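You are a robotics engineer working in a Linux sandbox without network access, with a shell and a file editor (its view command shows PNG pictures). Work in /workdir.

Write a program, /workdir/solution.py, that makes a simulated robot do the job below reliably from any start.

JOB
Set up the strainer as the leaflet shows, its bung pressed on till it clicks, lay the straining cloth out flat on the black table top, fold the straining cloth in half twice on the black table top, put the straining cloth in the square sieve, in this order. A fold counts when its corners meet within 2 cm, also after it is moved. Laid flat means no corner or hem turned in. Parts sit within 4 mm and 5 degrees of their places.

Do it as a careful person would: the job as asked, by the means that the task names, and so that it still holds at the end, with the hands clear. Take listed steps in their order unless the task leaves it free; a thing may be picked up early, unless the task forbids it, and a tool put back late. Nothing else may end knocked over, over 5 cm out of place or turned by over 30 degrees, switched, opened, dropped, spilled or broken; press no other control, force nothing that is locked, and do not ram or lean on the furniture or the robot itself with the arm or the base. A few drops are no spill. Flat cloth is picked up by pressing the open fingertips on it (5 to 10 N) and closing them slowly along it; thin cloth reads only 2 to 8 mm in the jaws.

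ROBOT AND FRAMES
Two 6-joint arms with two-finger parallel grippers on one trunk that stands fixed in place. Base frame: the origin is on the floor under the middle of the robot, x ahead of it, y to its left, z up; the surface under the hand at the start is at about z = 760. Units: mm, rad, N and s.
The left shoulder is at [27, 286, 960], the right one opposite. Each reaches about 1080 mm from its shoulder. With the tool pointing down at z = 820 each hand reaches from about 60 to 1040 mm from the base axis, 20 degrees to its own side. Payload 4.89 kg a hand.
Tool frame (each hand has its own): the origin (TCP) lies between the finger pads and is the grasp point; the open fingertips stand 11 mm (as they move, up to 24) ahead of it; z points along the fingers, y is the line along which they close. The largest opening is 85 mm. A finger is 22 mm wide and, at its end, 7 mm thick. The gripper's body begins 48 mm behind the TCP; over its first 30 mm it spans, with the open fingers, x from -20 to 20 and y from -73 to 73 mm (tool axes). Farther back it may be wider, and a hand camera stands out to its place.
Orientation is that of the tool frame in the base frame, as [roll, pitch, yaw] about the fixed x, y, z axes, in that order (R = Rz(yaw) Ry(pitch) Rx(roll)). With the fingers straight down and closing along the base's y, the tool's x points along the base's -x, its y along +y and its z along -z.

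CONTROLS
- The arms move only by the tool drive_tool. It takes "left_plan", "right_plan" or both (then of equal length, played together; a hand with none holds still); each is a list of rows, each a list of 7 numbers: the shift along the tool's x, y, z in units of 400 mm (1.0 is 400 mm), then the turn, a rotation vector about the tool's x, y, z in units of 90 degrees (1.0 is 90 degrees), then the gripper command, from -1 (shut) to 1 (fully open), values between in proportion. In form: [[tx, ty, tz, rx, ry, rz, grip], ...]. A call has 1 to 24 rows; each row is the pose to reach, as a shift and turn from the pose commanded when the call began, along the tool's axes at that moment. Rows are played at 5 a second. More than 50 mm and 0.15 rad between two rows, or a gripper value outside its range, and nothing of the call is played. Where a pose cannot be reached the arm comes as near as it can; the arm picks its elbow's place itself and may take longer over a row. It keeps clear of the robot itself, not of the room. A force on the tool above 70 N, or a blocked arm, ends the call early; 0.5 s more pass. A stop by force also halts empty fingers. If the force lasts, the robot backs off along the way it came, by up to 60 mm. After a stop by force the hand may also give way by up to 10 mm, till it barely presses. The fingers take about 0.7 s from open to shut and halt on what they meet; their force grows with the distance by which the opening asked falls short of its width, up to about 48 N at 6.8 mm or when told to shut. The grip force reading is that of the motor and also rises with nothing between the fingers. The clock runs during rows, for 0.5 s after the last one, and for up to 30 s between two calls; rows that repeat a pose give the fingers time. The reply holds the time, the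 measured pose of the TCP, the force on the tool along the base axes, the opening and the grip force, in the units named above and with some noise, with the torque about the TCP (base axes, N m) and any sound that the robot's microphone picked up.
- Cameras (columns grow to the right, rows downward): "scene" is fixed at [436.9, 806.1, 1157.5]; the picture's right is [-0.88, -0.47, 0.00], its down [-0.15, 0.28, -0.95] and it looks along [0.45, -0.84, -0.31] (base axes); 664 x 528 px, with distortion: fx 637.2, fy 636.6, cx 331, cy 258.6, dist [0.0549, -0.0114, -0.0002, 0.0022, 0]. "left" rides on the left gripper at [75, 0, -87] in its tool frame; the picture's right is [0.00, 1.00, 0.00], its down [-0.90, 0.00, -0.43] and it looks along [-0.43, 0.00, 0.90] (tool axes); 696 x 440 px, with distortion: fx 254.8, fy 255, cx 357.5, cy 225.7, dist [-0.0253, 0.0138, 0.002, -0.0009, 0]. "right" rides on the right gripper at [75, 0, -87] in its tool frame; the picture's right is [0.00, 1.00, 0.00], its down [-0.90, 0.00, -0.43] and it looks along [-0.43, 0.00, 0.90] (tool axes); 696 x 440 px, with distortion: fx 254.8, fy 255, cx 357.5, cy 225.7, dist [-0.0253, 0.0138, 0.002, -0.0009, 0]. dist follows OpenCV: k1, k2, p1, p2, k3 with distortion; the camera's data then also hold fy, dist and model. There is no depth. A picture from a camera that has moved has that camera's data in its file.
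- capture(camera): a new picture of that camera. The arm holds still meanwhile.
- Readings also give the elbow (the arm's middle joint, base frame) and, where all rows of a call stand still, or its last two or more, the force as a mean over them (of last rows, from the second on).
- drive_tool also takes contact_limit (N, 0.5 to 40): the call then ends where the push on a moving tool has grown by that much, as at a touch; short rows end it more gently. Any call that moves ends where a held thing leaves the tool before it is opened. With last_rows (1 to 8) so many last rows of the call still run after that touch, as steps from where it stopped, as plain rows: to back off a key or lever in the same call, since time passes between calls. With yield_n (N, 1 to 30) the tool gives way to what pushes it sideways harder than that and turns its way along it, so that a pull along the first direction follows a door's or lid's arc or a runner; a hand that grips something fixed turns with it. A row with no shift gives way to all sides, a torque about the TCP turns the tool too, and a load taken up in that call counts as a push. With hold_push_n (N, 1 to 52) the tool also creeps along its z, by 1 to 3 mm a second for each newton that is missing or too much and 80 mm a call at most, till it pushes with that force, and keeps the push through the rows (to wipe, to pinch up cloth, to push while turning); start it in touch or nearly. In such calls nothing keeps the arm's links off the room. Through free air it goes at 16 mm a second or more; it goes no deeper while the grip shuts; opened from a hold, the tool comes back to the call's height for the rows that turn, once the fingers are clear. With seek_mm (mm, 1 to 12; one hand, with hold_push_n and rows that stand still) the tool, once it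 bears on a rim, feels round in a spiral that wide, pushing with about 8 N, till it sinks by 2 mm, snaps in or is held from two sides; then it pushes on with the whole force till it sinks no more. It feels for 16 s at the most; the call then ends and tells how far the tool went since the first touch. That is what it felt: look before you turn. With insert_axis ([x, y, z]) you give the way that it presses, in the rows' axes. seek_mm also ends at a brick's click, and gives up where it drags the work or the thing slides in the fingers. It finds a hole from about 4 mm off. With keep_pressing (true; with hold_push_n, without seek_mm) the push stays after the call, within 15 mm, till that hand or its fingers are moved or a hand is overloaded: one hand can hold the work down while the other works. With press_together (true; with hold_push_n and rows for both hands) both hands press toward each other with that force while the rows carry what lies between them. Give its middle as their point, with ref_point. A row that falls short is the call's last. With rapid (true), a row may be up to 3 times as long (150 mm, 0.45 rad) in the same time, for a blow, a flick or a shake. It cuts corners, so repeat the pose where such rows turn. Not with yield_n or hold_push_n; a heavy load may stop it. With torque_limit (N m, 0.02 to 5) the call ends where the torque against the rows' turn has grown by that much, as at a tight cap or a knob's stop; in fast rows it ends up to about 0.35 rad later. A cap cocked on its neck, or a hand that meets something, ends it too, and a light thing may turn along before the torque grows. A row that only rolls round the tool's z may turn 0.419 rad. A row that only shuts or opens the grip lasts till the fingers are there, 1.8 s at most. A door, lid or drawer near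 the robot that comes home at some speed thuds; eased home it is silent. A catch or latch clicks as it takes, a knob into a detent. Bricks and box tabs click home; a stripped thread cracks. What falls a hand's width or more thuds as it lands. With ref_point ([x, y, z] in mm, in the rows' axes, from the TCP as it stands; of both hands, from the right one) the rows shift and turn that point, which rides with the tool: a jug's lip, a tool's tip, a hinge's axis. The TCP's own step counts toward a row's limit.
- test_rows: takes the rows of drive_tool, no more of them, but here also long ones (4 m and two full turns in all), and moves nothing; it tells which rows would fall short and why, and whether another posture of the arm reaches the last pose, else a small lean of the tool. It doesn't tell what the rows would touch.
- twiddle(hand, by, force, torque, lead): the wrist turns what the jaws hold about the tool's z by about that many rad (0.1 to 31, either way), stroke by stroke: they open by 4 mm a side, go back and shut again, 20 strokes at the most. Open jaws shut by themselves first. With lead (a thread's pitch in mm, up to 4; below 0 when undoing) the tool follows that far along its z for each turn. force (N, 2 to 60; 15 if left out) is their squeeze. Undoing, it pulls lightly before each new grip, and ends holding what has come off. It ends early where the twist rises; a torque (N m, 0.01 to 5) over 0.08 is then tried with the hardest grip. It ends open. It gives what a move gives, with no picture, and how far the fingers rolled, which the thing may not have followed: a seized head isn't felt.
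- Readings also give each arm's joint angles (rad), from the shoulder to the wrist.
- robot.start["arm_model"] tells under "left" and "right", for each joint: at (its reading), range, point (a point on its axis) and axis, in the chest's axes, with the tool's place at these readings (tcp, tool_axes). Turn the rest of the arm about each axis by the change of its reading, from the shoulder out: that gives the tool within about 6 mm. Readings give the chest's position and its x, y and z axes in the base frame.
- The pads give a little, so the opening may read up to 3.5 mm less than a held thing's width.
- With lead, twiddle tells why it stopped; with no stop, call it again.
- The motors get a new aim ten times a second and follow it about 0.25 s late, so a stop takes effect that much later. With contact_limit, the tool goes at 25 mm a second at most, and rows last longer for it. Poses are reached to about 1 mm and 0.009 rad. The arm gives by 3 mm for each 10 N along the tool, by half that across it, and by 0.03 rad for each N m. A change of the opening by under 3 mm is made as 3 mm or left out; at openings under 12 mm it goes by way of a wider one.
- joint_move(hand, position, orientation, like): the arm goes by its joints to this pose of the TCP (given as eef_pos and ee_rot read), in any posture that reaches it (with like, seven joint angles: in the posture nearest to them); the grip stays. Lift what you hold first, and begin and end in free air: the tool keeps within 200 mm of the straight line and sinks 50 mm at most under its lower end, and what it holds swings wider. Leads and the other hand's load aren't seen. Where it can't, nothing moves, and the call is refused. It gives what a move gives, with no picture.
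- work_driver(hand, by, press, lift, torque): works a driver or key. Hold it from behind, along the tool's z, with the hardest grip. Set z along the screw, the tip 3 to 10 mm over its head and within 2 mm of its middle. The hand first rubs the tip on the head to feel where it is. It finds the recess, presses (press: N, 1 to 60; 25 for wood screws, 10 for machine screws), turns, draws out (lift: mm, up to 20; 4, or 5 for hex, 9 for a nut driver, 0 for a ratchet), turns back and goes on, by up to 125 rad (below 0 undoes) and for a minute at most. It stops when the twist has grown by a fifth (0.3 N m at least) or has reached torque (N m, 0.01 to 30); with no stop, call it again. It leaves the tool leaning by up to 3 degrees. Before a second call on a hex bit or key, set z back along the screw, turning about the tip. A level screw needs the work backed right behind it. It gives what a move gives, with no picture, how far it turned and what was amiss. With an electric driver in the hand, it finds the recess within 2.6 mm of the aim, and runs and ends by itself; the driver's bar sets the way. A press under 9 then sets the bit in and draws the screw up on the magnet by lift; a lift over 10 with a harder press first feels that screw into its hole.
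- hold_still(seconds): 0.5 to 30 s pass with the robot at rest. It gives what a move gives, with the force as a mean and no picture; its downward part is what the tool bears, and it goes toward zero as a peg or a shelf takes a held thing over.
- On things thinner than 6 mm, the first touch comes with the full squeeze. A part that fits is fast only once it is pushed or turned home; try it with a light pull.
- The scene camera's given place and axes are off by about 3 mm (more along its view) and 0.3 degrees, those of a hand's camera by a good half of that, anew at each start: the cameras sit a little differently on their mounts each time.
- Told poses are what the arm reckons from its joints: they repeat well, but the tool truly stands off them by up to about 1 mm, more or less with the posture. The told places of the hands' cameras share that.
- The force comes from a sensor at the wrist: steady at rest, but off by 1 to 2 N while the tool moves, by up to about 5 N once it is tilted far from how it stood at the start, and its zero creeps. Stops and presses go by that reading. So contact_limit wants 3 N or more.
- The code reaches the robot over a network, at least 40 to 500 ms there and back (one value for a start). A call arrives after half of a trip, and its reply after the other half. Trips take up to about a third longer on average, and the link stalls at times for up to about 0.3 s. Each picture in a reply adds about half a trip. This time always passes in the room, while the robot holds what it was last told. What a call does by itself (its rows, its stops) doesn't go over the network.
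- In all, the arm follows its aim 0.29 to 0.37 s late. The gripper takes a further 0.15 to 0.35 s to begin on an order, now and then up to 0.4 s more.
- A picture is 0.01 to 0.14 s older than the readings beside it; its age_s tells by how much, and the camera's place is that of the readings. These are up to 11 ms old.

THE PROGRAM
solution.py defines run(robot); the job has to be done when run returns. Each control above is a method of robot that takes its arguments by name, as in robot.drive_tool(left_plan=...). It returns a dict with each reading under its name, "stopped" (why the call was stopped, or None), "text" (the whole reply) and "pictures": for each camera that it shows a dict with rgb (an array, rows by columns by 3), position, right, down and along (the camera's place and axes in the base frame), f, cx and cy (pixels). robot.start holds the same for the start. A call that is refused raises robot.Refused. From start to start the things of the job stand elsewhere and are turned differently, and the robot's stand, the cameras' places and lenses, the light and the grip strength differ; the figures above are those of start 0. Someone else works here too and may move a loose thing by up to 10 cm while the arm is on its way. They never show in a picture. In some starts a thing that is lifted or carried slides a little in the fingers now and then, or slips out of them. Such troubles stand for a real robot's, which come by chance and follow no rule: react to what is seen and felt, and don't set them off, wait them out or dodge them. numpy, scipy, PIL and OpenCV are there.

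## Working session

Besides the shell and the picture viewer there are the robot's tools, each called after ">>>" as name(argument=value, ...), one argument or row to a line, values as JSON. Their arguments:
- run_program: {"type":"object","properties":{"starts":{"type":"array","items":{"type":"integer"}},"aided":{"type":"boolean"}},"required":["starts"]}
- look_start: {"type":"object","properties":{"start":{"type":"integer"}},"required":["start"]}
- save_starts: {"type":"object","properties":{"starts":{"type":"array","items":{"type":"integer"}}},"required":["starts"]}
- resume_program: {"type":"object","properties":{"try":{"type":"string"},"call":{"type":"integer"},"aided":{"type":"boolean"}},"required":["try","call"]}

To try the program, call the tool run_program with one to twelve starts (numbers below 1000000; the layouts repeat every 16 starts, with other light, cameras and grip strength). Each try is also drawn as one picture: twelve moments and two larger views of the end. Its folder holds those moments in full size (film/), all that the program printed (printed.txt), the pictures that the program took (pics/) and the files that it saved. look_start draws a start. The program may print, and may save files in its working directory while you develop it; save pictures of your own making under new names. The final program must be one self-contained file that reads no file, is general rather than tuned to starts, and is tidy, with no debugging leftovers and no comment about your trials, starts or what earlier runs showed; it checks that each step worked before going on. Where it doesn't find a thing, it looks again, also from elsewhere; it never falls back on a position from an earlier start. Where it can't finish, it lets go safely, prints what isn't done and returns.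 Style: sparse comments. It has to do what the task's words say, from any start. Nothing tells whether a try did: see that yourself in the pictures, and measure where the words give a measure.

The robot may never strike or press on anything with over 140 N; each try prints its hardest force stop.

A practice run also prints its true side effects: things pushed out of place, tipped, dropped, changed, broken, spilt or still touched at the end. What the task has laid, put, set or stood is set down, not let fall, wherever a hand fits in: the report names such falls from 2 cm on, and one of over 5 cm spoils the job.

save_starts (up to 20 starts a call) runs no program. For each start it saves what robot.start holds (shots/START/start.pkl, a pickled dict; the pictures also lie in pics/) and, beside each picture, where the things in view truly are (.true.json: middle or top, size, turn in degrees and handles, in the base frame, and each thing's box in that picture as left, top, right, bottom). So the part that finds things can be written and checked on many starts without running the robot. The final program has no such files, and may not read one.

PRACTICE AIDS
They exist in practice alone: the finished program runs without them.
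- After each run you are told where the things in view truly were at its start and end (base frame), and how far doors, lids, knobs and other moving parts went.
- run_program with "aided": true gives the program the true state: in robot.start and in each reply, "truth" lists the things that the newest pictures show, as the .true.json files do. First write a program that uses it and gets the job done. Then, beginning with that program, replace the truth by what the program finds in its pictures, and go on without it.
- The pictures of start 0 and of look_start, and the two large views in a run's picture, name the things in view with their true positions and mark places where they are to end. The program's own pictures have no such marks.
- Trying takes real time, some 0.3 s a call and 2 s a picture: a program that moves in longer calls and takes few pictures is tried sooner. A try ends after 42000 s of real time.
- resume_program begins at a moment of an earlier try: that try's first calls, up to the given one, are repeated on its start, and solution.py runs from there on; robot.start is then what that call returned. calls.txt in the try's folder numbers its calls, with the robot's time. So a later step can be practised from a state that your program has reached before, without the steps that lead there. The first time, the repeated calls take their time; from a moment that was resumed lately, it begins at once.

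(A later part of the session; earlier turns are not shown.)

```bash
cd /workdir; cat dev/h_cloth.py
```

```text
# ---------------------------------------------------------------- the cloth

def on_tips(tip, R, opening=0.0):
    """The tool's position with the lowest edge of its fingertips at the height of tip, about that point."""
    return tip - R[:, 2] * tip_length(opening) + UP * (11 * abs(R[2, 0]) + (8 + opening / 2) * abs(R[2, 1]))


@dataclass
class Spot:
    """Where to pinch. The fingers close across the ridge, and the one on the side of still stays in place."""

    place: np.ndarray
    ridge: np.ndarray
    opening: float
    hem: np.ndarray = None
    still: np.ndarray = None
    cost: float = 0.0
    slant: np.ndarray = (0.0, 0.0, 0.0)
    hand: str = None
    stroke: np.ndarray = (0.0, 0.0, 0.0)


@dataclass
class Runway:
    """Where the cloth's middle is to lie, the direction in which it is drawn there, and the hands' last lean."""

    score: float
    centre: np.ndarray
    way: np.ndarray
    lean: float


class Job(Strainer):
    """Spreads the cloth, folds it twice and lays it in the sieve."""

    def __init__(self, robot):
        super().__init__(robot)
        self.folds = self.setbacks = self.near_misses = self.stalls = 0
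        self.smoothed = self.widest = self.allowance = 0.0
        self.held, self.brushed = [], False
        self.spots, self.stills = {}, {}
        self.crease, self.near_sieve = np.zeros(3), False
        self.rng = np.random.default_rng(0)
        self.cloth = np.array([600.0, 50.0, TABLE])

    # ------------------------------------------------------------ looking

    def outline_in(self, views):
        zones = [self.table.zone(v, ("board",)) for v in views]
        outline = Outline.find(views, zones, [cloth_mask(v, zone) for v, zone in zip(views, zones)], self.cloth)
        if outline is not None:
            self.cloth = at(outline.middle, TABLE)
            self.table.mark("cloth", outline.points, CLOTH_HEAP)
        return outline

    def see_cloth(self):
        """The cloth's outline from above, through both hands' cameras."""
        arms = self.arms
        for attempt in range(4):
            aim = self.cloth
            poses = {h: arms.eye_pose(h, aim + [0, s * 115, 0], 0.0, 440, 95) for h, s in zip(HANDS, (1, -1))}
            poses = {h: pose or arms.home(h) for h, pose in poses.items()}
            arms.move_all({h: arms.route(h, *pose, 85.0) for h, pose in poses.items()})
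            _S["tag"] = "see"
            outline = self.outline_in([arms.look(h) for h in HANDS])
            if outline is None:
                self.cloth = np.array([600.0, 50.0, TABLE])
                self.outline_in(self.overview(self.rng.uniform(-40, 40)))
            elif not outline.cut.any() or norm(self.cloth - aim) < 30 or attempt == 3:
                return outline
        raise Mishap("the cloth can't be seen on the table")

    # ------------------------------------------------------------ moves

    def ground(self, q):
        board = morph(self.table.things["board"][0], cv2.MORPH_DILATE, 8)
        return TABLE + RAIL_HEIGHT * float(self.table.grid.value(board, q)[0])

    def poses_over(self, hand, spot, heights):
        arms, points, narrow = self.arms, gripper_points(spot.opening), gripper_points(20)
        place = spot.place + UP * (self.ground(spot.place) - TABLE)
        for flip, lean in itertools.product((0, np.pi), (0, 0.15, 0.3, -0.15, -0.3)):
            R = turn(spot.slant) @ down(bearing(spot.ridge) + flip, lean)
            p = on_tips(place, R, spot.opening)
            end = on_tips(place + spot.stroke + self.shift(spot, R, spot.opening), R, 20)
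            if all(arms.slack(hand, q, R) > 0 and arms.clearance(q, R, skin, heights) > -1 for q, skin in ((p, points), (end, narrow))):
                strain = abs(wrap(heading_of(R) - arms.azimuth(hand, p, R))) + 3 * abs(lean) + norm((p - arms.base[hand])[:2]) / 50
                yield hand, p, R, spot, spot.cost + strain + 5 * (spot.hand == OTHER[hand])

    def reach_for(self, *plans, hands=HANDS, within=()):
        """Brings the hands over the cloth by the first plan that works. A plan gives each hand some spots to choose from."""
        arms = self.arms
        heights = self.table.heights(("cloth", "board", *within), 8)
        for plan in plans:
            options = [option for order in itertools.permutations(hands, len(plan)) for option in itertools.product(*(
                [pose for spot in spots for pose in self.poses_over(hand, spot, heights)] for hand, spots in zip(order, plan)))]
            crossed = [max(sum(p[1] * (1 if hand == "right" else -1) for hand, p, *_ in option), 0) * (len(plan) - 1) for option in options]
            costs = [sum(cost for *_, cost in option) + over / 10 + self.rng.normal() * self.setbacks for option, over in zip(options, crossed)]
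            for option in (options[k] for k in np.argsort(costs)[:300]):
                poses = {hand: (p, R) for hand, p, R, *_ in option}
                if len(poses) == 1:
                    arms.give_way(OTHER[option[0][0]], option[0][1])
                if arms.gap({hand: (p + self.shift(spot, R, spot.opening), R) for hand, p, R, spot, _ in option}) < ARM_GAP:
                    continue
                ways = {hand: arms.route(hand, p + UP * 60, R, spot.opening) for hand, p, R, spot, _ in option}
                if arms.reaches({hand: way + [(poses[hand][0] + UP * 10,)] for hand, way in ways.items()}):
                    log("plan", [k for k, q in enumerate(plans) if q is plan], [(hand, spot.place[:2].round(), spot.cost) for hand, _, _, spot, _ in option])
                    arms.move_all(ways)
                    self.spots = {hand: spot for hand, _, _, spot, _ in option}
                    self.stills = {hand: R.T @ self.shift(spot, R, 1) for hand, _, R, spot, _ in option}
                    return poses
        raise Mishap("no way to reach the cloth")

    @staticmethod
    def shift(spot, R, closed):
        """How the hand moves while the fingers close by so much."""
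        return np.zeros(3) if spot.still is None else R[:, 1] * np.sign(R[:, 1] @ spot.still) * closed / 2

    def touch(self, poses):
        self.arms.move_all({h: [(p + UP * 14, R)] for h, (p, R) in poses.items()}, 25.0)
        self.arms.move_all({h: [(p - UP * 8, R)] for h, (p, R) in poses.items()}, 4.0, contact_limit=4)

    def press(self, openings, force, **options):
        """Runs each hand's fingers through some openings while their tips bear on the cloth."""
        arms, paths = self.arms, {}
        for hand, steps in openings.items():
            p, R = arms.pos(hand), arms.rot(hand)
            closed = steps[0] - np.r_[steps[0], steps[:-1]]
            # Rows that don't move would each wait for the fingers.
            paths[hand] = [(p + R @ self.stills[hand] * closed[k] + R[:, 0] * 0.3 * (k % 2) * (k < len(steps) - 2), R, opening)
                           for k, opening in enumerate(steps)]
        arms.play(paths, hold_push_n=force, **options)

    def pinch(self, poses):
        arms = self.arms
        self.touch(poses)
        for _ in range(4):
            first = {h: min(self.spots[h].opening, round(arms.width(h) + 2)) for h in poses}
            closing = [85] * 4 + list(np.arange(max(first.values()) - 4, 12.5, -4)) + [0] * 5
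            with suppress(Slipped):
                self.press({h: np.minimum(closing, first[h] * (first[h] > 12)) for h in poses}, 7)
                arms.move_all({h: [(arms.pos(h) + UP * 10,)] for h in poses})
                break
        log("pinched", [(h, arms.width(h)) for h in poses])
        if min(arms.width(h) for h in poses) < PLEAT:
            self.unpinch(poses)
            raise Mishap("the fingers didn't get hold of the cloth")

    def clamp(self, hand, openings):
        arms = self.arms
        p, R = arms.pos(hand), arms.rot(hand)
        arms.play({hand: [(p + R[:, 0] * 0.3 * (k % 2 == 0), R, opening) for k, opening in enumerate(openings)]})

    def check_hold(self, hands):
        if not all(self.arms.holds(h) for h in hands):
            raise Slipped("the cloth isn't in the fingers")

    def unpinch(self, hands, extra=4):
        """Sets a pinch down and opens it along the table, which takes its pleat out."""
        arms = self.arms
        widest = {h: min(max(self.spots[h].opening, 40) + extra, 85) for h in hands}
        opening = np.arange(13, max(widest.values()), 4.0)
        with suppress(Slipped):
            arms.move_all({h: [(on_tips(at(arms.tip(h), TABLE - 12), arms.rot(h)),)] for h in hands}, 4.0, contact_limit=4)
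            self.press({h: np.minimum([0] * 3 + list(opening) + [85] * 3, widest[h]) for h in hands}, 4)
        if min(arms.width(h) for h in hands) < 40:
            arms.play({h: [(arms.pos(h), arms.rot(h), widest[h])] * 3 for h in hands})
        arms.move_all({h: [(arms.pos(h) + UP * 70,)] for h in hands}, 15.0)

    def runways(self, size, lead_in, yaws, near=(520.0, 30.0), leans=(0.0,)):
        """Places for laying down a rectangle, the best first."""
        table, grid = self.table, self.table.grid
        free = table.room(("cloth",)).astype(np.float32)
        tall = table.heights(("cloth", "board"), 10) > TABLE
        unsafe = tall | ~table.top & (grid.xy[..., 0] > table.edge + 20)
        cost = 0.05 * np.linalg.norm(grid.xy - near, axis=2)
        half = norm(size) / 2 + max(lead_in, 50) + grid.step
        window = Grid((-half, -half), (half, half), grid.step)

        def share(mask, ahead, yaw, length, width):
            kernel = window.polygon(square(toward(yaw) * ahead, yaw, length, width))
            return cv2.filter2D(mask.astype(np.float32), -1, kernel / kernel.sum())

        found = []
        for k, yaw in enumerate(yaws):
            body = window.polygon(square((0, 0), yaw, *size)).astype(np.uint8)
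            score = np.minimum(cv2.erode(free, body), 45) - 600 * share(free == 0, 0, yaw, *size) - cost - 2 * k
            score -= 60 * share(unsafe, -(size[0] + lead_in) / 2, yaw, lead_in, size[1])
            score -= 200 * share(tall, size[0] / 2 - 20, yaw, 90, size[1] + 40) + 900 * share(tall, 0, yaw, *size)
            for lean in leans:
                wrists = square(toward(yaw) * (size[0] / 2 - 14 + 266 * np.sin(lean)), yaw, 0, size[1] - (50 if lean else 20))
                room = np.min([np.linalg.norm(grid.xy + w - base[:2], axis=2) for w in wrists[1:3] for base in self.arms.base.values()], 0)
                total = score - 3 * np.maximum(BODY_CLEAR + 12 - room, 0) - 70 * (leans[0] - lean)
                for _ in range(6):
                    cell = np.unravel_index(np.argmax(total), grid.shape)
                    found.append(Runway(total[cell], at(grid.place(cell), TABLE), toward(yaw), lean))
                    total[np.linalg.norm(grid.xy - grid.place(cell), axis=2) < 18] = -np.inf
        return sorted(found, key=lambda runway: -runway.score)

    def apart(self, tips, uprights, lean=0.0):
        """Poses on these fingertips, leaning away from each other by so much."""
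        poses = {}
        for hand in HANDS:
            R = turn(np.cross(UP, unit(at(tips[hand] - tips[OTHER[hand]], 0))) * lean) @ uprights[hand]
            poses[hand] = on_tips(tips[hand], R), R
        return poses

    def spaced(self, stages):
        """Waypoints through stages of (fingertips, rotations), with the least lean that keeps the arms apart."""
        for lean in np.arange(0, 0.65, 0.1):
            poses = [self.apart(*stage, lean) for stage in stages]
            if min(self.arms.gap(pose) for pose in poses) > ARM_GAP:
                break
        return {hand: [pose[hand] for pose in poses] for hand in HANDS}

    def hang_pair(self, start, way, most):
        """Lifts the cloth to hang from both hands at start, taut and across the way. Returns their grips."""
        arms = self.arms
        span = norm(arms.tip("left") - arms.tip("right")) - 8
        middle = (arms.tip("left") + arms.tip("right")) / 2
        line = unit(at(arms.tip("left") - arms.tip("right"), 0))
        across = np.cross(UP, way) * np.sign(np.cross(UP, way)[1])
        swing = wrap(bearing(across) - bearing(line))
        swings = {}
        for h, s in zip(HANDS, (1, -1)):
            now, there = arms.azimuth(h, arms.pos(h), arms.rot(h)), arms.azimuth(h, start + s * across * 100, down())
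            twist = wrap(heading_of(arms.rot(h)) - now) + wrap(now - there)
            swings[h] = np.clip(twist + swing + wrap(bearing(-s * line) - bearing(self.spots[h].hem)), -2.6, 2.6) - twist

        def stage(carried, lifted, turned, span):
            centre = at(middle + (start - middle) * carried, middle[2] + (start[2] - middle[2]) * lifted)
            return ({h: centre + s * turn(UP * swing * turned) @ line * span / 2 for h, s in zip(HANDS, (1, -1))},
                    {h: down(heading_of(arms.rot(h)) + swings[h] * turned) for h in HANDS})

        early = np.interp(middle[0] - start[0], [100, 250], [0, 0.4])
        shares = (early, 0.6, 0), (0.5, 0.8, 0.25), (0.7, 1, 0.5), (0.85, 1, 0.75), (1, 1, 1)
        taut = stage(1, 1, 1, max(most, span + 20))
        ways = self.spaced([stage(*share, span) for share in shares] + [taut])
        arms.move_all({h: way[:-1] for h, way in ways.items()}, 20.0)
        self.check_hold(HANDS)
        if not arms.move_all({h: way[-1:] for h, way in ways.items()}, 3.0, contact_limit=3.5) and most > CLOTH_SIDE:
            raise Slipped("the cloth doesn't come taut between the hands")
        span = norm(arms.tip("left") - arms.tip("right")) - 6
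        log("span", span)
        peek(self, "hang")
        return {h: (s * across * span / 2, taut[1][h]) for h, s in zip(HANDS, (1, -1))}

    @staticmethod
    def swing(hang):
        """Stages (behind its end, height) of a lay that swings the cloth back first, so that no hem is tucked under."""
        back, top = 0.73 * hang + 98, 1.1 * hang + 21
        return [(0.46 * hang + 36, top), (back, top), (back, top), (back - 105, top - 85),
                (0.45 * hang - 30, 0.75 * hang - 68), (0.15 * hang + 12, 0.2 * hang), (0, 5)]

    @staticmethod
    def over_edge(hang, edge):
        """Stages of a lay that draws the cloth in over the table's edge, which lies so far behind its end."""
        return [(edge - 170, hang + 26), (edge + 45, hang + 26), (edge + 45, hang - 80), (edge - 150, 95), (55, 42), (0, 5)]

    def lay(self, grips, runways, lead, stages, first_lean, rapid=True):
        """Lays the hanging cloth on the best runway along which the hands stay clear of things. They end so far beyond its middle."""
        arms = self.arms
        heights = self.table.heights(("cloth",), 6)
        points = {h: np.vstack([gripper_points(0), gripper_points(46) - self.stills[h] * 46]) for h in HANDS}
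        heights[heights <= TABLE] -= 20
        for scale, runway in sorted(itertools.product((1, 0.85, 0.7), runways), key=lambda o: -o[1].score - 250 * o[0]):
            end, steps = runway.centre + runway.way * lead, stages(runway)
            spin = turn(UP * wrap(bearing(runway.way) - bearing(runways[0].way)))
< truncated lines 271-431 >
...d + 4) and area > 0.86 and blunt.max() < 10.5:
            self.smoothed = shortest
            log("ACT smooth")
            return self.smooth(corners)
        k = int(np.argmax(blunt))
        if self.brushed and shortest > 295 and 8 < blunt[k] < 22 and corners[k, 0] < self.cloth[0]:
            self.brushed, self.allowance = False, 2.0
            log("ACT sweep")
            return self.turn_out(corners[k], corners[k - 2], blunt[k])
        found = outline.corners()
        if not found:
            raise Mishap("no corner of the cloth shows")
        if not self.widest - 0.2 < area < self.widest + 0.05:
            self.widest, self.stalls = area, 0
        elif not self.setbacks:
            self.widest, self.stalls = max(self.widest, area), self.stalls + 1
        doubled = self.stalls > 0 and area < 0.7
        for c in found:
            c.quality *= np.exp(self.rng.normal() * 0.15 * (1 + 3 * self.setbacks + min(self.stalls, 4)))
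            if any(norm(c.tip - q[:2]) < 45 for q in self.held):
                c.quality *= 0.3 if doubled else 1 if self.stalls else 2
        self.smoothed, self.allowance, self.brushed = 0.0, 0.0, False

        pair, merit = self.best_pair(outline, found)
        corner, hem = max(((c, outline.hem(c, s)) for c in found for s in (1, -1)),
                          key=lambda o: o[0].quality * min(norm(o[1][-1] - o[0].tip), 240))
        log("corners", [(c.tip.astype(int).tolist(), round(c.quality, 2)) for c in found], merit, norm(hem[-1] - corner.tip))
        plans = []
        if merit > 0.03:
            shallow = doubled and not self.setbacks
            plans.append([self.corner_spots(c, k, HANDS[1 - k], shallow) for k, c in enumerate(pair)])
        if corner.quality > 0.15 and norm(hem[-1] - corner.tip) > 110 + 25 * self.setbacks:
            plans.append(self.hem_spots(corner, hem))
        log("ACT", ("pair" if merit > 0.03 else "hem" if plans else "bulge") + f" st{self.stalls}", len(plans))
        corner = max(found, key=lambda c: (c.quality + 0.02) * norm(c.tip - outline.middle))
        plans += [self.hem_spots(corner, outline.to_bulge(corner, self.rng)) for _ in range(3)]
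        single = [[Spot(at(c.tip, TABLE) + c.inward * 30, c.inward, 40, cost=-5 * c.quality) for c in found]]
        poses = self.reach_for(*([single] if self.stalls % 5 == 4 else plans + [single]))
        self.pinch(poses)
        self.held = []
        if len(poses) == 1:
            return self.draw_out(*poses)
        # Drawn toward the side on which its held hem lies, the cloth keeps the same face up.
        left, right = (self.spots[h].place[:2] for h in HANDS)
        self.lay_sheet(bool(cross(left - right, (left + right) / 2 - outline.points.mean(0)) > 0))

    # ------------------------------------------------------------ folding

    def grip_single(self, a, b):
        d = unit(b - a)
        self.pinch(self.reach_for([[Spot(a + d * 22, d, 38, d)], [Spot(b - d * 22, -d, 38, -d)]]))

    def grip_double(self, a, b):
        """Grips the middles of the first fold, a, and of the hems opposite, b.

        Pinched shut, the hems would slip on each other. So they are pushed up into a loop, which is clamped off the table."""
        arms, d = self.arms, unit(b - a)
        hems = Spot(b - d * 22, -d, 80, -d)
        poses = self.reach_for([[Spot(a + d * 24, d, 50, d)], [hems]])
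        first, second = sorted(HANDS, key=lambda h: self.spots[h] is hems)
        self.touch(poses)
        self.press({first: np.r_[50, 50, np.linspace(50, 13, 12), [0] * 5], second: np.r_[80, 80, np.linspace(80, 24, 14), 24, 24, 24]},
                   7, keep_pressing=True)
        peek(self, "arch")
        with suppress(Slipped):
            arms.move(second, arms.pos(second) + UP * 8.5)
        self.clamp(second, (18, 13, 0, 0))
        log("pinched", [(h, arms.width(h)) for h in (first, second)], peek(self, "clamp"))
        if arms.width(second) < TWO_LAYERS or not arms.holds(first):
            self.unpinch(HANDS)
            raise Mishap("the fingers didn't get hold of both layers")

    def fold(self, corners, k):
        """Takes the cloth by the middles of the side that ends at corner k and the one opposite, and lays it down doubled."""
        arms = self.arms
        a, b = (at((corners[i - 1] + corners[i]) / 2, TABLE) for i in (k, k - 2))
        (self.grip_double if self.folds else self.grip_single)(a, b)
        pleat = 27 if self.folds else 19
        yaws = np.pi + np.radians([0, 10, -10, 20, -20, -30])
        runways = self.runways((CLOTH_SIDE / 2 + 24, norm(b - a)), 60, yaws, (500.0, 60.0), (0.7, 0.55, 0.4, 0.25))
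        best, lead = runways[0], CLOTH_SIDE / 4 - 0.76 * pleat
        stages = self.swing(CLOTH_SIDE / 2 + 6 - pleat)
        grips = self.hang_pair(best.centre + best.way * (lead - stages[0][0]) + UP * stages[0][1], best.way, norm(b - a) - 20)
        self.folds += 1
        self.lay(grips, runways, lead, lambda runway: stages, 0.1)
        arms.play({h: [(arms.pos(h), arms.rot(h), x) for x in (14, 26, 26)] for h in HANDS})
        back = self.crease * (0.9 * pleat + 10)
        arms.move_all({h: [(arms.pos(h) + back + UP * 12,), (arms.pos(h) + back + self.crease * 10 + unit(offset) * 36 + UP * 85, R, 44.0)]
                       for h, (offset, R) in grips.items()}, 12.0)

    # ------------------------------------------------------------ into the sieve

    def sieve_floor(self):
        return self.sieve[:3] - UP * (SIEVE_HEIGHT - SIEVE_WALL)

    def mark_heads(self):
        self.table.mark("heads", square(self.pan, self.pan[2], BAR_LENGTH + 4, 2 * NOTCHES[2] + HEAD_WIDTH + 4), PAN_HEIGHT)

    def check_sieve(self):
        """Follows a shift of the whole strainer, and seats the sieve anew if it has been unseated."""
        before, pose = self.sieve, self.measure_sieve("left", self.sieve)
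        if norm(pose[:3] - before[:3]) > 1.5 or norm(pose[4:6]) > 0.025:
            self.set_pan(self.pan + np.r_[pose[:2] - before[:2], wrap(pose[3] - before[3], np.pi / 2)])
            self.recheck_covered_pan()
            self.table.things.pop("heads")
            self.sieve, self.sighting = None, pose
            self.persist("the sieve", self.fit_sieve_step, 8)
            self.mark_heads()

    def scoop(self, place, inward):
        """A fresh fold stands a little off the table. A slanted finger slides under it, and the jaws shut on its faces.

        The fold is then raised and the fingers slide further in, for the inner layer would drop out of a shallow grip."""
        arms = self.arms
        ridge = np.cross(inward, UP)
        poses = self.reach_for(*([[Spot(place - inward * 6, ridge, 26, slant=ridge * slant)]] for slant in (0.9, 0.75, 0.6)), hands=["left"])
        self.touch(poses)
        arms.move("left", arms.pos("left") + UP * 0.8 + inward * (30 + 3 * self.setbacks), step=4.0)
        arms.play({"left": [(arms.pos("left") + inward * k / 2, arms.rot("left"), w) for k, w in enumerate((20, 14, 0, 0, 0))]})
        log("pinched", arms.width("left"))
        for _ in range(2):
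            if not arms.holds("left"):
                break
            along = arms.rot("left")[:, 2]
            with suppress(Slipped):
                arms.move("left", arms.pos("left") + UP * 17 + inward * 4, step=6.0)
            with suppress(Slipped):
                self.clamp("left", (14, 26, 26))
            arms.move("left", arms.pos("left") - along * 17 / along[2], None, 26.0, step=5.0)
            self.clamp("left", (18, 13, 0, 0))
            log("deeper", arms.width("left"))
            if arms.width("left") > FOUR_LAYERS:
                return
        self.withdraw()
        raise Mishap("the fingers didn't get hold of all layers")

    def withdraw(self):
        """Draws the slanted fingers off a fold, which sinks down behind them."""
        arms = self.arms
        along = arms.rot("left")[:, 2]
        with suppress(Slipped):
            self.clamp("left", (14, 18, 18))
        arms.move("left", arms.pos("left") - along * 36 - unit(at(along, 0)) * 4, None, 18.0, step=6.0)
        arms.move("left", arms.pos("left") + UP * 70, step=12.0)

    def way_into_sieve(self, heading):
        """A direction, near the heading, and poses that draw the hanging cloth in over the rim so that it trails out flat."""
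        arms, options = self.arms, []
        heights = self.table.heights(("cloth", *STRAINER), 25)
        points = np.vstack([gripper_points(30), box_corners((-80, 0, 80), (-25, 25), (170,))])
        stages = [(-180, 220, 0), (-180, 135, 0), (-115, 125, 0), (-75, 98, 0), (-45, 45, 0.25), (-5, 18, 0.45), (59, 9, 0.45)]
        for way in (toward(self.sieve[3] + k * np.pi / 2) for k in range(4)):
            swing, path = wrap(bearing(way) - heading), []
            for along, height, slant in stages:
                R = turn(np.cross(UP, way) * slant) @ down(heading_of(arms.rot("left")) + swing)
                path.append((on_tips(self.sieve_floor() + way * along + UP * height, R), R))
            slack = min(arms.slack("left", *pose) for pose in path)
            clear = min(arms.clearance(*pose, points, heights) for pose in path[:2])
            options.append((min(slack, 50) + min(clear, 0) - 10 * abs(swing), way, path))
        return max(options, key=lambda option: option[0])[1:]

    def put_in_sieve(self, corners):
        k = self.crease_side(corners)
        along = at(unit(corners[k] - corners[k - 1]), 0)
        inward = np.cross(UP, along)
        self.arms.park("right")
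        self.scoop(at((corners[k - 1] + corners[k]) / 2, TABLE) + along * (0, 10, -10)[self.setbacks % 3], inward)
        peek(self, "scooped")
        self.carry_in(inward)

    def carry_in(self, inward):
        arms = self.arms
        self.near_sieve = True
        way, path = self.way_into_sieve(bearing(-inward))
        upright = down(heading_of(arms.rot("left")))
        arms.move("left", on_tips(arms.tip("left") + inward * 85 + UP * 165, upright), upright, step=12.0)
        peek(self, "lifted")
        arms.move_all({"left": [(at(arms.pos("left"), path[0][0][2]),), path[0]]}, 22.0)
        arms.rest(1.0)
        self.check_hold(["left"])
        peek(self, "over")
        arms.move_all({"left": path[1:]}, 10.0)
        self.check_hold(["left"])
        peek(self, "laid")
        self.crease = way
        self.withdraw()

    def outline_in_sieve(self):
        """The outline of whatever cloth shows within the sieve's rim, or None."""
        _S["tag"] = "sieve"
        view = self.arms.inspect("left", self.sieve[:3], bearing(self.sieve[:3] - self.arms.base["left"]), 290, 75)
        rim = np.c_[square(self.sieve, self.sieve[3], SIEVE_SIDE - 4), np.full(4, self.sieve[2])]
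        zone = cv2.fillConvexPoly(np.zeros_like(view.clear), view.project(rim).astype(np.int32), 1) > 0
        pale = morph((view.tint(1) < 0.1) & (view.grey > 0.4 * np.percentile(view.grey[zone], 95)), cv2.MORPH_OPEN, 2)
        return Outline.find([view], [zone], [pale], self.sieve, self.sieve_floor()[2] + 6)

    def take_from_sieve(self, outline):
        offset = (outline.points.mean(0) - self.sieve[:2]) @ turn(UP * self.sieve[3])[:2, :2]
        spot = self.sieve_floor() + turn(UP * self.sieve[3]) @ at(np.clip(offset, -50, 50), 0)
        self.pinch(self.reach_for([[Spot(spot, toward(self.sieve[3]), 56)]], hands=["left"], within=STRAINER))
        self.arms.move("left", self.arms.pos("left") + UP * 330, step=20.0)
        self.put_cloth_down()

    # ------------------------------------------------------------ judging

    def is_flat(self, outline):
        """Whether the outline is the cloth's full square. Each near miss makes the test a little less strict."""
        corners, blunt, stray = outline.quad()
        lack, leeway = CLOTH_SIDE - side_lengths(corners).min(), min(self.near_misses, 2)
        flat = (lack < 8 + leeway and blunt.max() < 7 + leeway + self.allowance and stray < 11
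                and abs(outline.area / CLOTH_SIDE ** 2 - 1.015) < 0.04 and outline.cut.mean() < 0.15)
        self.near_misses += lack < 18 and not flat
        return flat

    def is_folded(self, outline, leeway=0.0):
        """Whether the outline has the size that the folds give. A layer that juts out makes it larger."""
        corners, blunt, stray = outline.quad()
        k = self.crease_side(corners)
        excess = np.roll(side_lengths(corners), 1 - k) - np.array([1 / self.folds, 0.5] * 2) * CLOTH_SIDE
        blunt = np.roll(blunt, 1 - k)
        box = np.array(cv2.minAreaRect(outline.points.astype(np.float32))[1]) - CLOTH_SIDE / 2
        log("box", box.round(1))
        if self.folds == 2 and (box.max() > 10.5 + leeway or box.sum() > 17 + leeway):
            return False
        return (-15 < excess.min() and excess[0::2].max() < 14 and excess[1::2].max() < 7 + 3 * self.folds
                and blunt[:2].max() < 18 and blunt[2:].max() < 12 and stray < 13 and outline.cut.mean() < 0.08)

    def crease_side(self, corners):
        """The last fold runs from corner k - 1 to corner k."""
        return max(range(4), key=lambda k: (corners[k - 1] + corners[k]) @ self.crease[:2])

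    def cloth_step(self):
        if self.near_sieve:
            outline = self.outline_in_sieve()
            if outline is not None:
                log("in sieve", side_lengths(outline.quad()[0]).round(), outline.area / (CLOTH_SIDE / 2) ** 2, outline.cut.mean(), outline.quad()[1:])
                if self.folds == 2 and self.is_folded(outline):
                    return True
                self.folds = 0
                self.take_from_sieve(outline)
            self.near_sieve = False
        outline = self.see_cloth()
        corners, blunt, stray = outline.quad()
        log("quad", corners.round().tolist(), side_lengths(corners).round(), blunt.round(), round(stray, 1), round(outline.area / CLOTH_SIDE ** 2, 3), outline.cut.mean())
        if self.setbacks < 4 and self.is_flat(outline):
            log("ACT fold 1")
            along = np.abs(np.diff(corners, axis=0)[:2, 0])
            self.folds, self.smoothed, self.widest, self.held = 0, 0.0, 0.0, []
            self.fold(corners, 1 + int(along[1] > along[0]))
        elif self.folds == 1 and self.setbacks < 4 and self.is_folded(outline):
            log("ACT fold 2")
            self.fold(corners, self.crease_side(corners))
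            self.check_sieve()
            _S["x"] = corner_views(self)
        elif self.folds == 2 and self.setbacks < 4 and self.is_folded(outline, 3.0):
            log("ACT transfer")
            self.put_in_sieve(corners)
        else:
            self.folds = 0
            self.spread(outline)
        self.setbacks = 0
        return False

    def do_cloth(self):
        self.mark_heads()
        if "cloth" in self.table.things:
            self.cloth = at(self.table.grid.xy[self.table.things["cloth"][0]].mean(0), TABLE)
        self.persist("the cloth", self.cloth_step, CLOTH_ROUNDS)
```

```bash
cd /workdir; sed -n 262,435p dev/h_cloth.py
```

```text
    def lay(self, grips, runways, lead, stages, first_lean, rapid=True):
        """Lays the hanging cloth on the best runway along which the hands stay clear of things. They end so far beyond its middle."""
        arms = self.arms
        heights = self.table.heights(("cloth",), 6)
        points = {h: np.vstack([gripper_points(0), gripper_points(46) - self.stills[h] * 46]) for h in HANDS}
        heights[heights <= TABLE] -= 20
        for scale, runway in sorted(itertools.product((1, 0.85, 0.7), runways), key=lambda o: -o[1].score - 250 * o[0]):
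            end, steps = runway.centre + runway.way * lead, stages(runway)
            spin = turn(UP * wrap(bearing(runway.way) - bearing(runways[0].way)))
            leans = np.interp(range(len(steps)), [2, len(steps) - 1], [first_lean, runway.lean])
            ways = self.spaced([({h: end - runway.way * behind + UP * height + spin @ offset * scale for h, (offset, _) in grips.items()},
                                 {h: turn(np.cross(UP, runway.way) * lean) @ spin @ R for h, (_, R) in grips.items()})
                                for (behind, height), lean in zip(steps, leans)])
            if all(arms.slack(h, p - R @ self.stills[h] * 46, R) > -6 for h, (*_, (p, R)) in ways.items()) and all(
                    arms.clearance(p, R, points[h], heights) > 0 for h, path in arms.rows(ways, 25.0, 1).items() for p, R, _ in path[::-1]):
                break
        else:
            raise Mishap("no room to lay the cloth down")
        log("lay", end[:2].round(), runway.way[:2], scale, round(runways[0].score - runway.score), runway.lean)
        self.cloth, self.crease = runway.centre, runway.way
        arms.move_all({hand: way[:1] for hand, way in ways.items()}, 20.0)
        arms.rest(1.0)
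        self.check_hold(HANDS)
        if rapid:
            arms.play(arms.rows({hand: way[1:-1] for hand, way in ways.items()}, 149.0, 0.44), rapid=True)
        else:
            arms.move_all({hand: way[1:-1] for hand, way in ways.items()}, 16.0)
        arms.move_all({hand: way[-1:] for hand, way in ways.items()}, 12.0)
        self.check_hold(HANDS)

    def draw_out(self, hand):
        """Draws the cloth out long from one hand, which brings a corner out at its far end."""
        arms = self.arms
        arms.move(OTHER[hand], at(arms.pos(OTHER[hand]), max(arms.pos(OTHER[hand])[2], TABLE + 150)), opening=50.0)
        arms.park(OTHER[hand])
        side = 1 if hand == "left" else -1
        runway = self.runways((440, 200), 110, side * np.radians([120, 140, 100, 160, 80, 60]))[0]
        self.cloth, way = runway.centre, runway.way
        end, path = self.cloth + way * 170, []
        for behind, height, lean in ((490, 430, 0.8), (360, 350, 0.8), (32, 26, 0), (0, 6, 0)):
            R = turn(np.cross(UP, way) * lean) @ down(bearing(-way))
            path.append((on_tips(end - way * behind + UP * height, R), R))
        arms.move(hand, at((2 * arms.pos(hand) + path[0][0]) / 3, max(arms.pos(hand)[2], TABLE + 280)), step=25.0)
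        arms.move_all({hand: path[:1]}, 25.0)
        self.check_hold([hand])
        arms.move_all({hand: path[1:]}, 18.0)
        self.unpinch([hand])

    def put_cloth_down(self):
        arms = self.arms
        hands = [h for h in HANDS if arms.holds(h)]
        if len(hands) == 1:
            self.draw_out(hands[0])
        elif hands:
            middle = (arms.tip("left") + arms.tip("right")) / 2
            offsets = {h: at(arms.tip(h) - middle, 0) for h in hands}
            self.cloth = self.runways(2 * np.abs(offsets["left"][:2]) + 160, 10, [0.0], middle[:2])[0].centre
            arms.move_all({h: [(at(arms.pos(h) + self.cloth - middle, arms.pos(h)[2]),),
                               (on_tips(self.cloth + offsets[h] + UP * 20, arms.rot(h)),)] for h in hands}, 20.0)
            self.unpinch(hands)

    def recover(self):
        if self.sieve is not None:
            self.setbacks += 1
            try:
                self.arms.rest()
                self.put_cloth_down()
            except Mishap as mishap:
                print("while setting the cloth down:", mishap)
        super().recover()

    # ------------------------------------------------------------ spreading

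    def corner_spots(self, corner, held, hand, shallow):
        """Pinches at a corner with their ridge along one of its hems, where the cloth folds most readily.

        A shallow pinch takes only the layer that juts out farthest."""
        hem, side = corner.hems[held], corner.hems[1 - held]
        deep = np.interp(corner.quality, [0.1, 0.4], [5, 0]) + min(self.setbacks, 2) * 3
        tip = at(corner.tip, TABLE)
        if shallow:
            return [Spot(tip + hem * 30 + side * 1, side, 36, hem, hem, hand=hand)]
        return [Spot(tip + hem * (25 + deep) + side * (14 + deep), side, 36 + deep, hem, hem, hand=hand),
                Spot(tip + hem * (20 + deep) + side * (25 + deep), hem, 38 + deep, hem, cost=4, hand=hand)]

    def hem_spots(self, corner, hem):
        """Pinches at a corner and near the end of a stretch of the outline that begins there."""
        middle, d = fit_line(hem[-22:-4])
        side = np.array([-d[1], d[0]]) * np.sign(cross(hem[12] - hem[0], corner.inward))
        first = at(corner.tip, TABLE) + corner.inward * 30
        second = at(middle + d * max(0, 150 - norm(middle - corner.tip)) + side * 22, TABLE)
        line = unit(second - first)
        return [[Spot(first, line, 38, line)], [Spot(second, -line, 38, -line)]]

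    def lay_sheet(self, inward):
        """Lays out what both hands have pinched, drawing it toward the robot or away from it."""
        yaws = np.pi * inward + np.radians([0, 8, -8, 16, -16, 25, -25])
        near = (520.0 if inward else self.table.edge + 230, 30.0)
        runways = self.runways((CLOTH_SIDE, CLOTH_SIDE), 80 if inward else 150, yaws, near)
        best, lead, hang = runways[0], CLOTH_SIDE / 2 - 14, CLOTH_SIDE - 18

        def stages(runway):
            return self.swing(hang) if inward else self.over_edge(hang, lead + (runway.centre[0] - self.table.edge) / runway.way[0])

        behind, height = stages(best)[0]
        grips = self.hang_pair(best.centre + best.way * (lead - behind) + UP * height, best.way, 420)
        hang += np.clip(0.4 * (205 - 2 * norm(grips["left"][0])), 0, 50)
        ease = 7 * (np.random.rand() < 0.5)
        self.lay(grips, runways, lead, lambda runway: stages(runway)[:-1] + [(0, 14 if ease else 5)], 0.3 if inward else 0.5, inward)
        arms = self.arms
        outward = {h: unit(at(arms.tip(h) - arms.tip(OTHER[h]), 0)) for h in HANDS}
        self.held, self.brushed = [arms.tip(h) + outward[h] * 30 for h in HANDS], not inward
        _S["tips"] = tip_log(self, f"ease{ease} low")
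        # Set down while the hands come together, the tips that hang from the fingers turn outward.
        if ease:
            arms.move_all({h: [(arms.pos(h) - outward[h] * ease - UP * 11,)] for h in HANDS}, 4.0)
        _S["tips"] = tip_log(self, "down")
        self.unpinch(HANDS, 4 + ease)
        _S["tips"] = tip_log(self, "off")

    def lift_off(self):
        self.arms.move_all({h: [(self.arms.pos(h) + UP * 12,), (self.arms.pos(h) + UP * 50, None, 20.0)] for h in HANDS}, 10.0)

    def smooth(self, corners):
        """Strokes opposite corners apart with the fingertips."""
        arms = self.arms
        for a, b in ((corners[0], corners[2]), (corners[1], corners[3])):
            d = at(unit(b - a), 0)
            pull = np.clip((CLOTH_SIDE * np.sqrt(2) - norm(b - a)) / 2 + 4, 6, 18)
            poses = self.reach_for([[Spot(at(q, TABLE) + e * depth, d, 0.0, cost=depth / 8, stroke=-e * pull) for depth in (32, 55, 80)]
                                    for q, e in ((a, d), (b, -d))])
            self.touch(poses)
            outward = {h: unit(at(arms.pos(h) - arms.pos(OTHER[h]), 0)) for h in HANDS}
            arms.play({h: [(arms.pos(h) + outward[h] * x, arms.rot(h), 0.0) for x in np.r_[0, 0, np.arange(0, pull + 1, 3)]]
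                       for h in HANDS}, hold_push_n=4)
            self.lift_off()

    def turn_out(self, corner, opposite, depth):
        """One hand pins the cloth. The other sweeps just over it, turns back a tip folded in so deep, and pats its crease."""
        arms = self.arms
        d = at(unit(corner - opposite), 0)
        start = Spot(at(corner, TABLE) - d * (2 * depth + 26), np.cross(UP, d), 0.0, stroke=d * (depth + 31))
        pins = [Spot(at(opposite, TABLE) + d * x, ridge, 0.0) for x in (60, 120) for ridge in (d, start.ridge)]
        self.touch(self.reach_for([[start], pins]))
        hand = next(h for h in HANDS if self.spots[h] is start)
        p, pin = arms.pos(hand), arms.pos(OTHER[hand]) - UP * 1.2
        stops = [(p + d * x + UP * z,) for x, z in ((0, 2.5), (depth + 31, 2.5), (depth + 31, -1.5), (depth + 31, -1.5))]
        arms.move_all({hand: stops, OTHER[hand]: [(pin,)] * len(stops)}, 5.0)
        self.lift_off()

    def best_pair(self, outline, corners):
        """The two corners most likely to be the ends of one hem, anticlockwise, and how likely that is.

        A hem from which the cloth can be drawn over the table's edge is preferred, for that brushes out what is tucked under."""
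        def merit(a, b):
            arc, sag = outline.between(a, b)
            shape = np.interp(norm(a.tip - b.tip), [120, 220, 325, 350], [0, 1, 1, 0]) * np.interp(sag, [14, 60], [1, 0.3])
            return shape * np.interp(arc, [180, 275, 298, 335, 380], [0.2, 0.35, 1, 1, 0.4]) * (a.quality + 0.06) * (b.quality + 0.06)

        def preference(pair):
            return merit(*pair) * np.interp(unit(pair[1].tip - pair[0].tip)[1], [-0.6, -0.3], [0.3, 1])

        pair = max(((a, b) for a, b in itertools.permutations(corners, 2) if outline.steps(a, b) > 0), key=preference, default=None)
        return pair, merit(*pair) if pair else 0.0

    def spread(self, outline):
        """One round of work on a cloth that isn't flat yet. Rounds that gain nothing make the next ones try other ways."""
        corners, blunt, _ = outline.quad()
        shortest, area = side_lengths(corners).min(), outline.area / CLOTH_SIDE ** 2
        if shortest > max(272, self.smoothed + 4) and area > 0.86 and blunt.max() < 10.5:
            self.smoothed = shortest
            log("ACT smooth")
            return self.smooth(corners)
        k = int(np.argmax(blunt))
```

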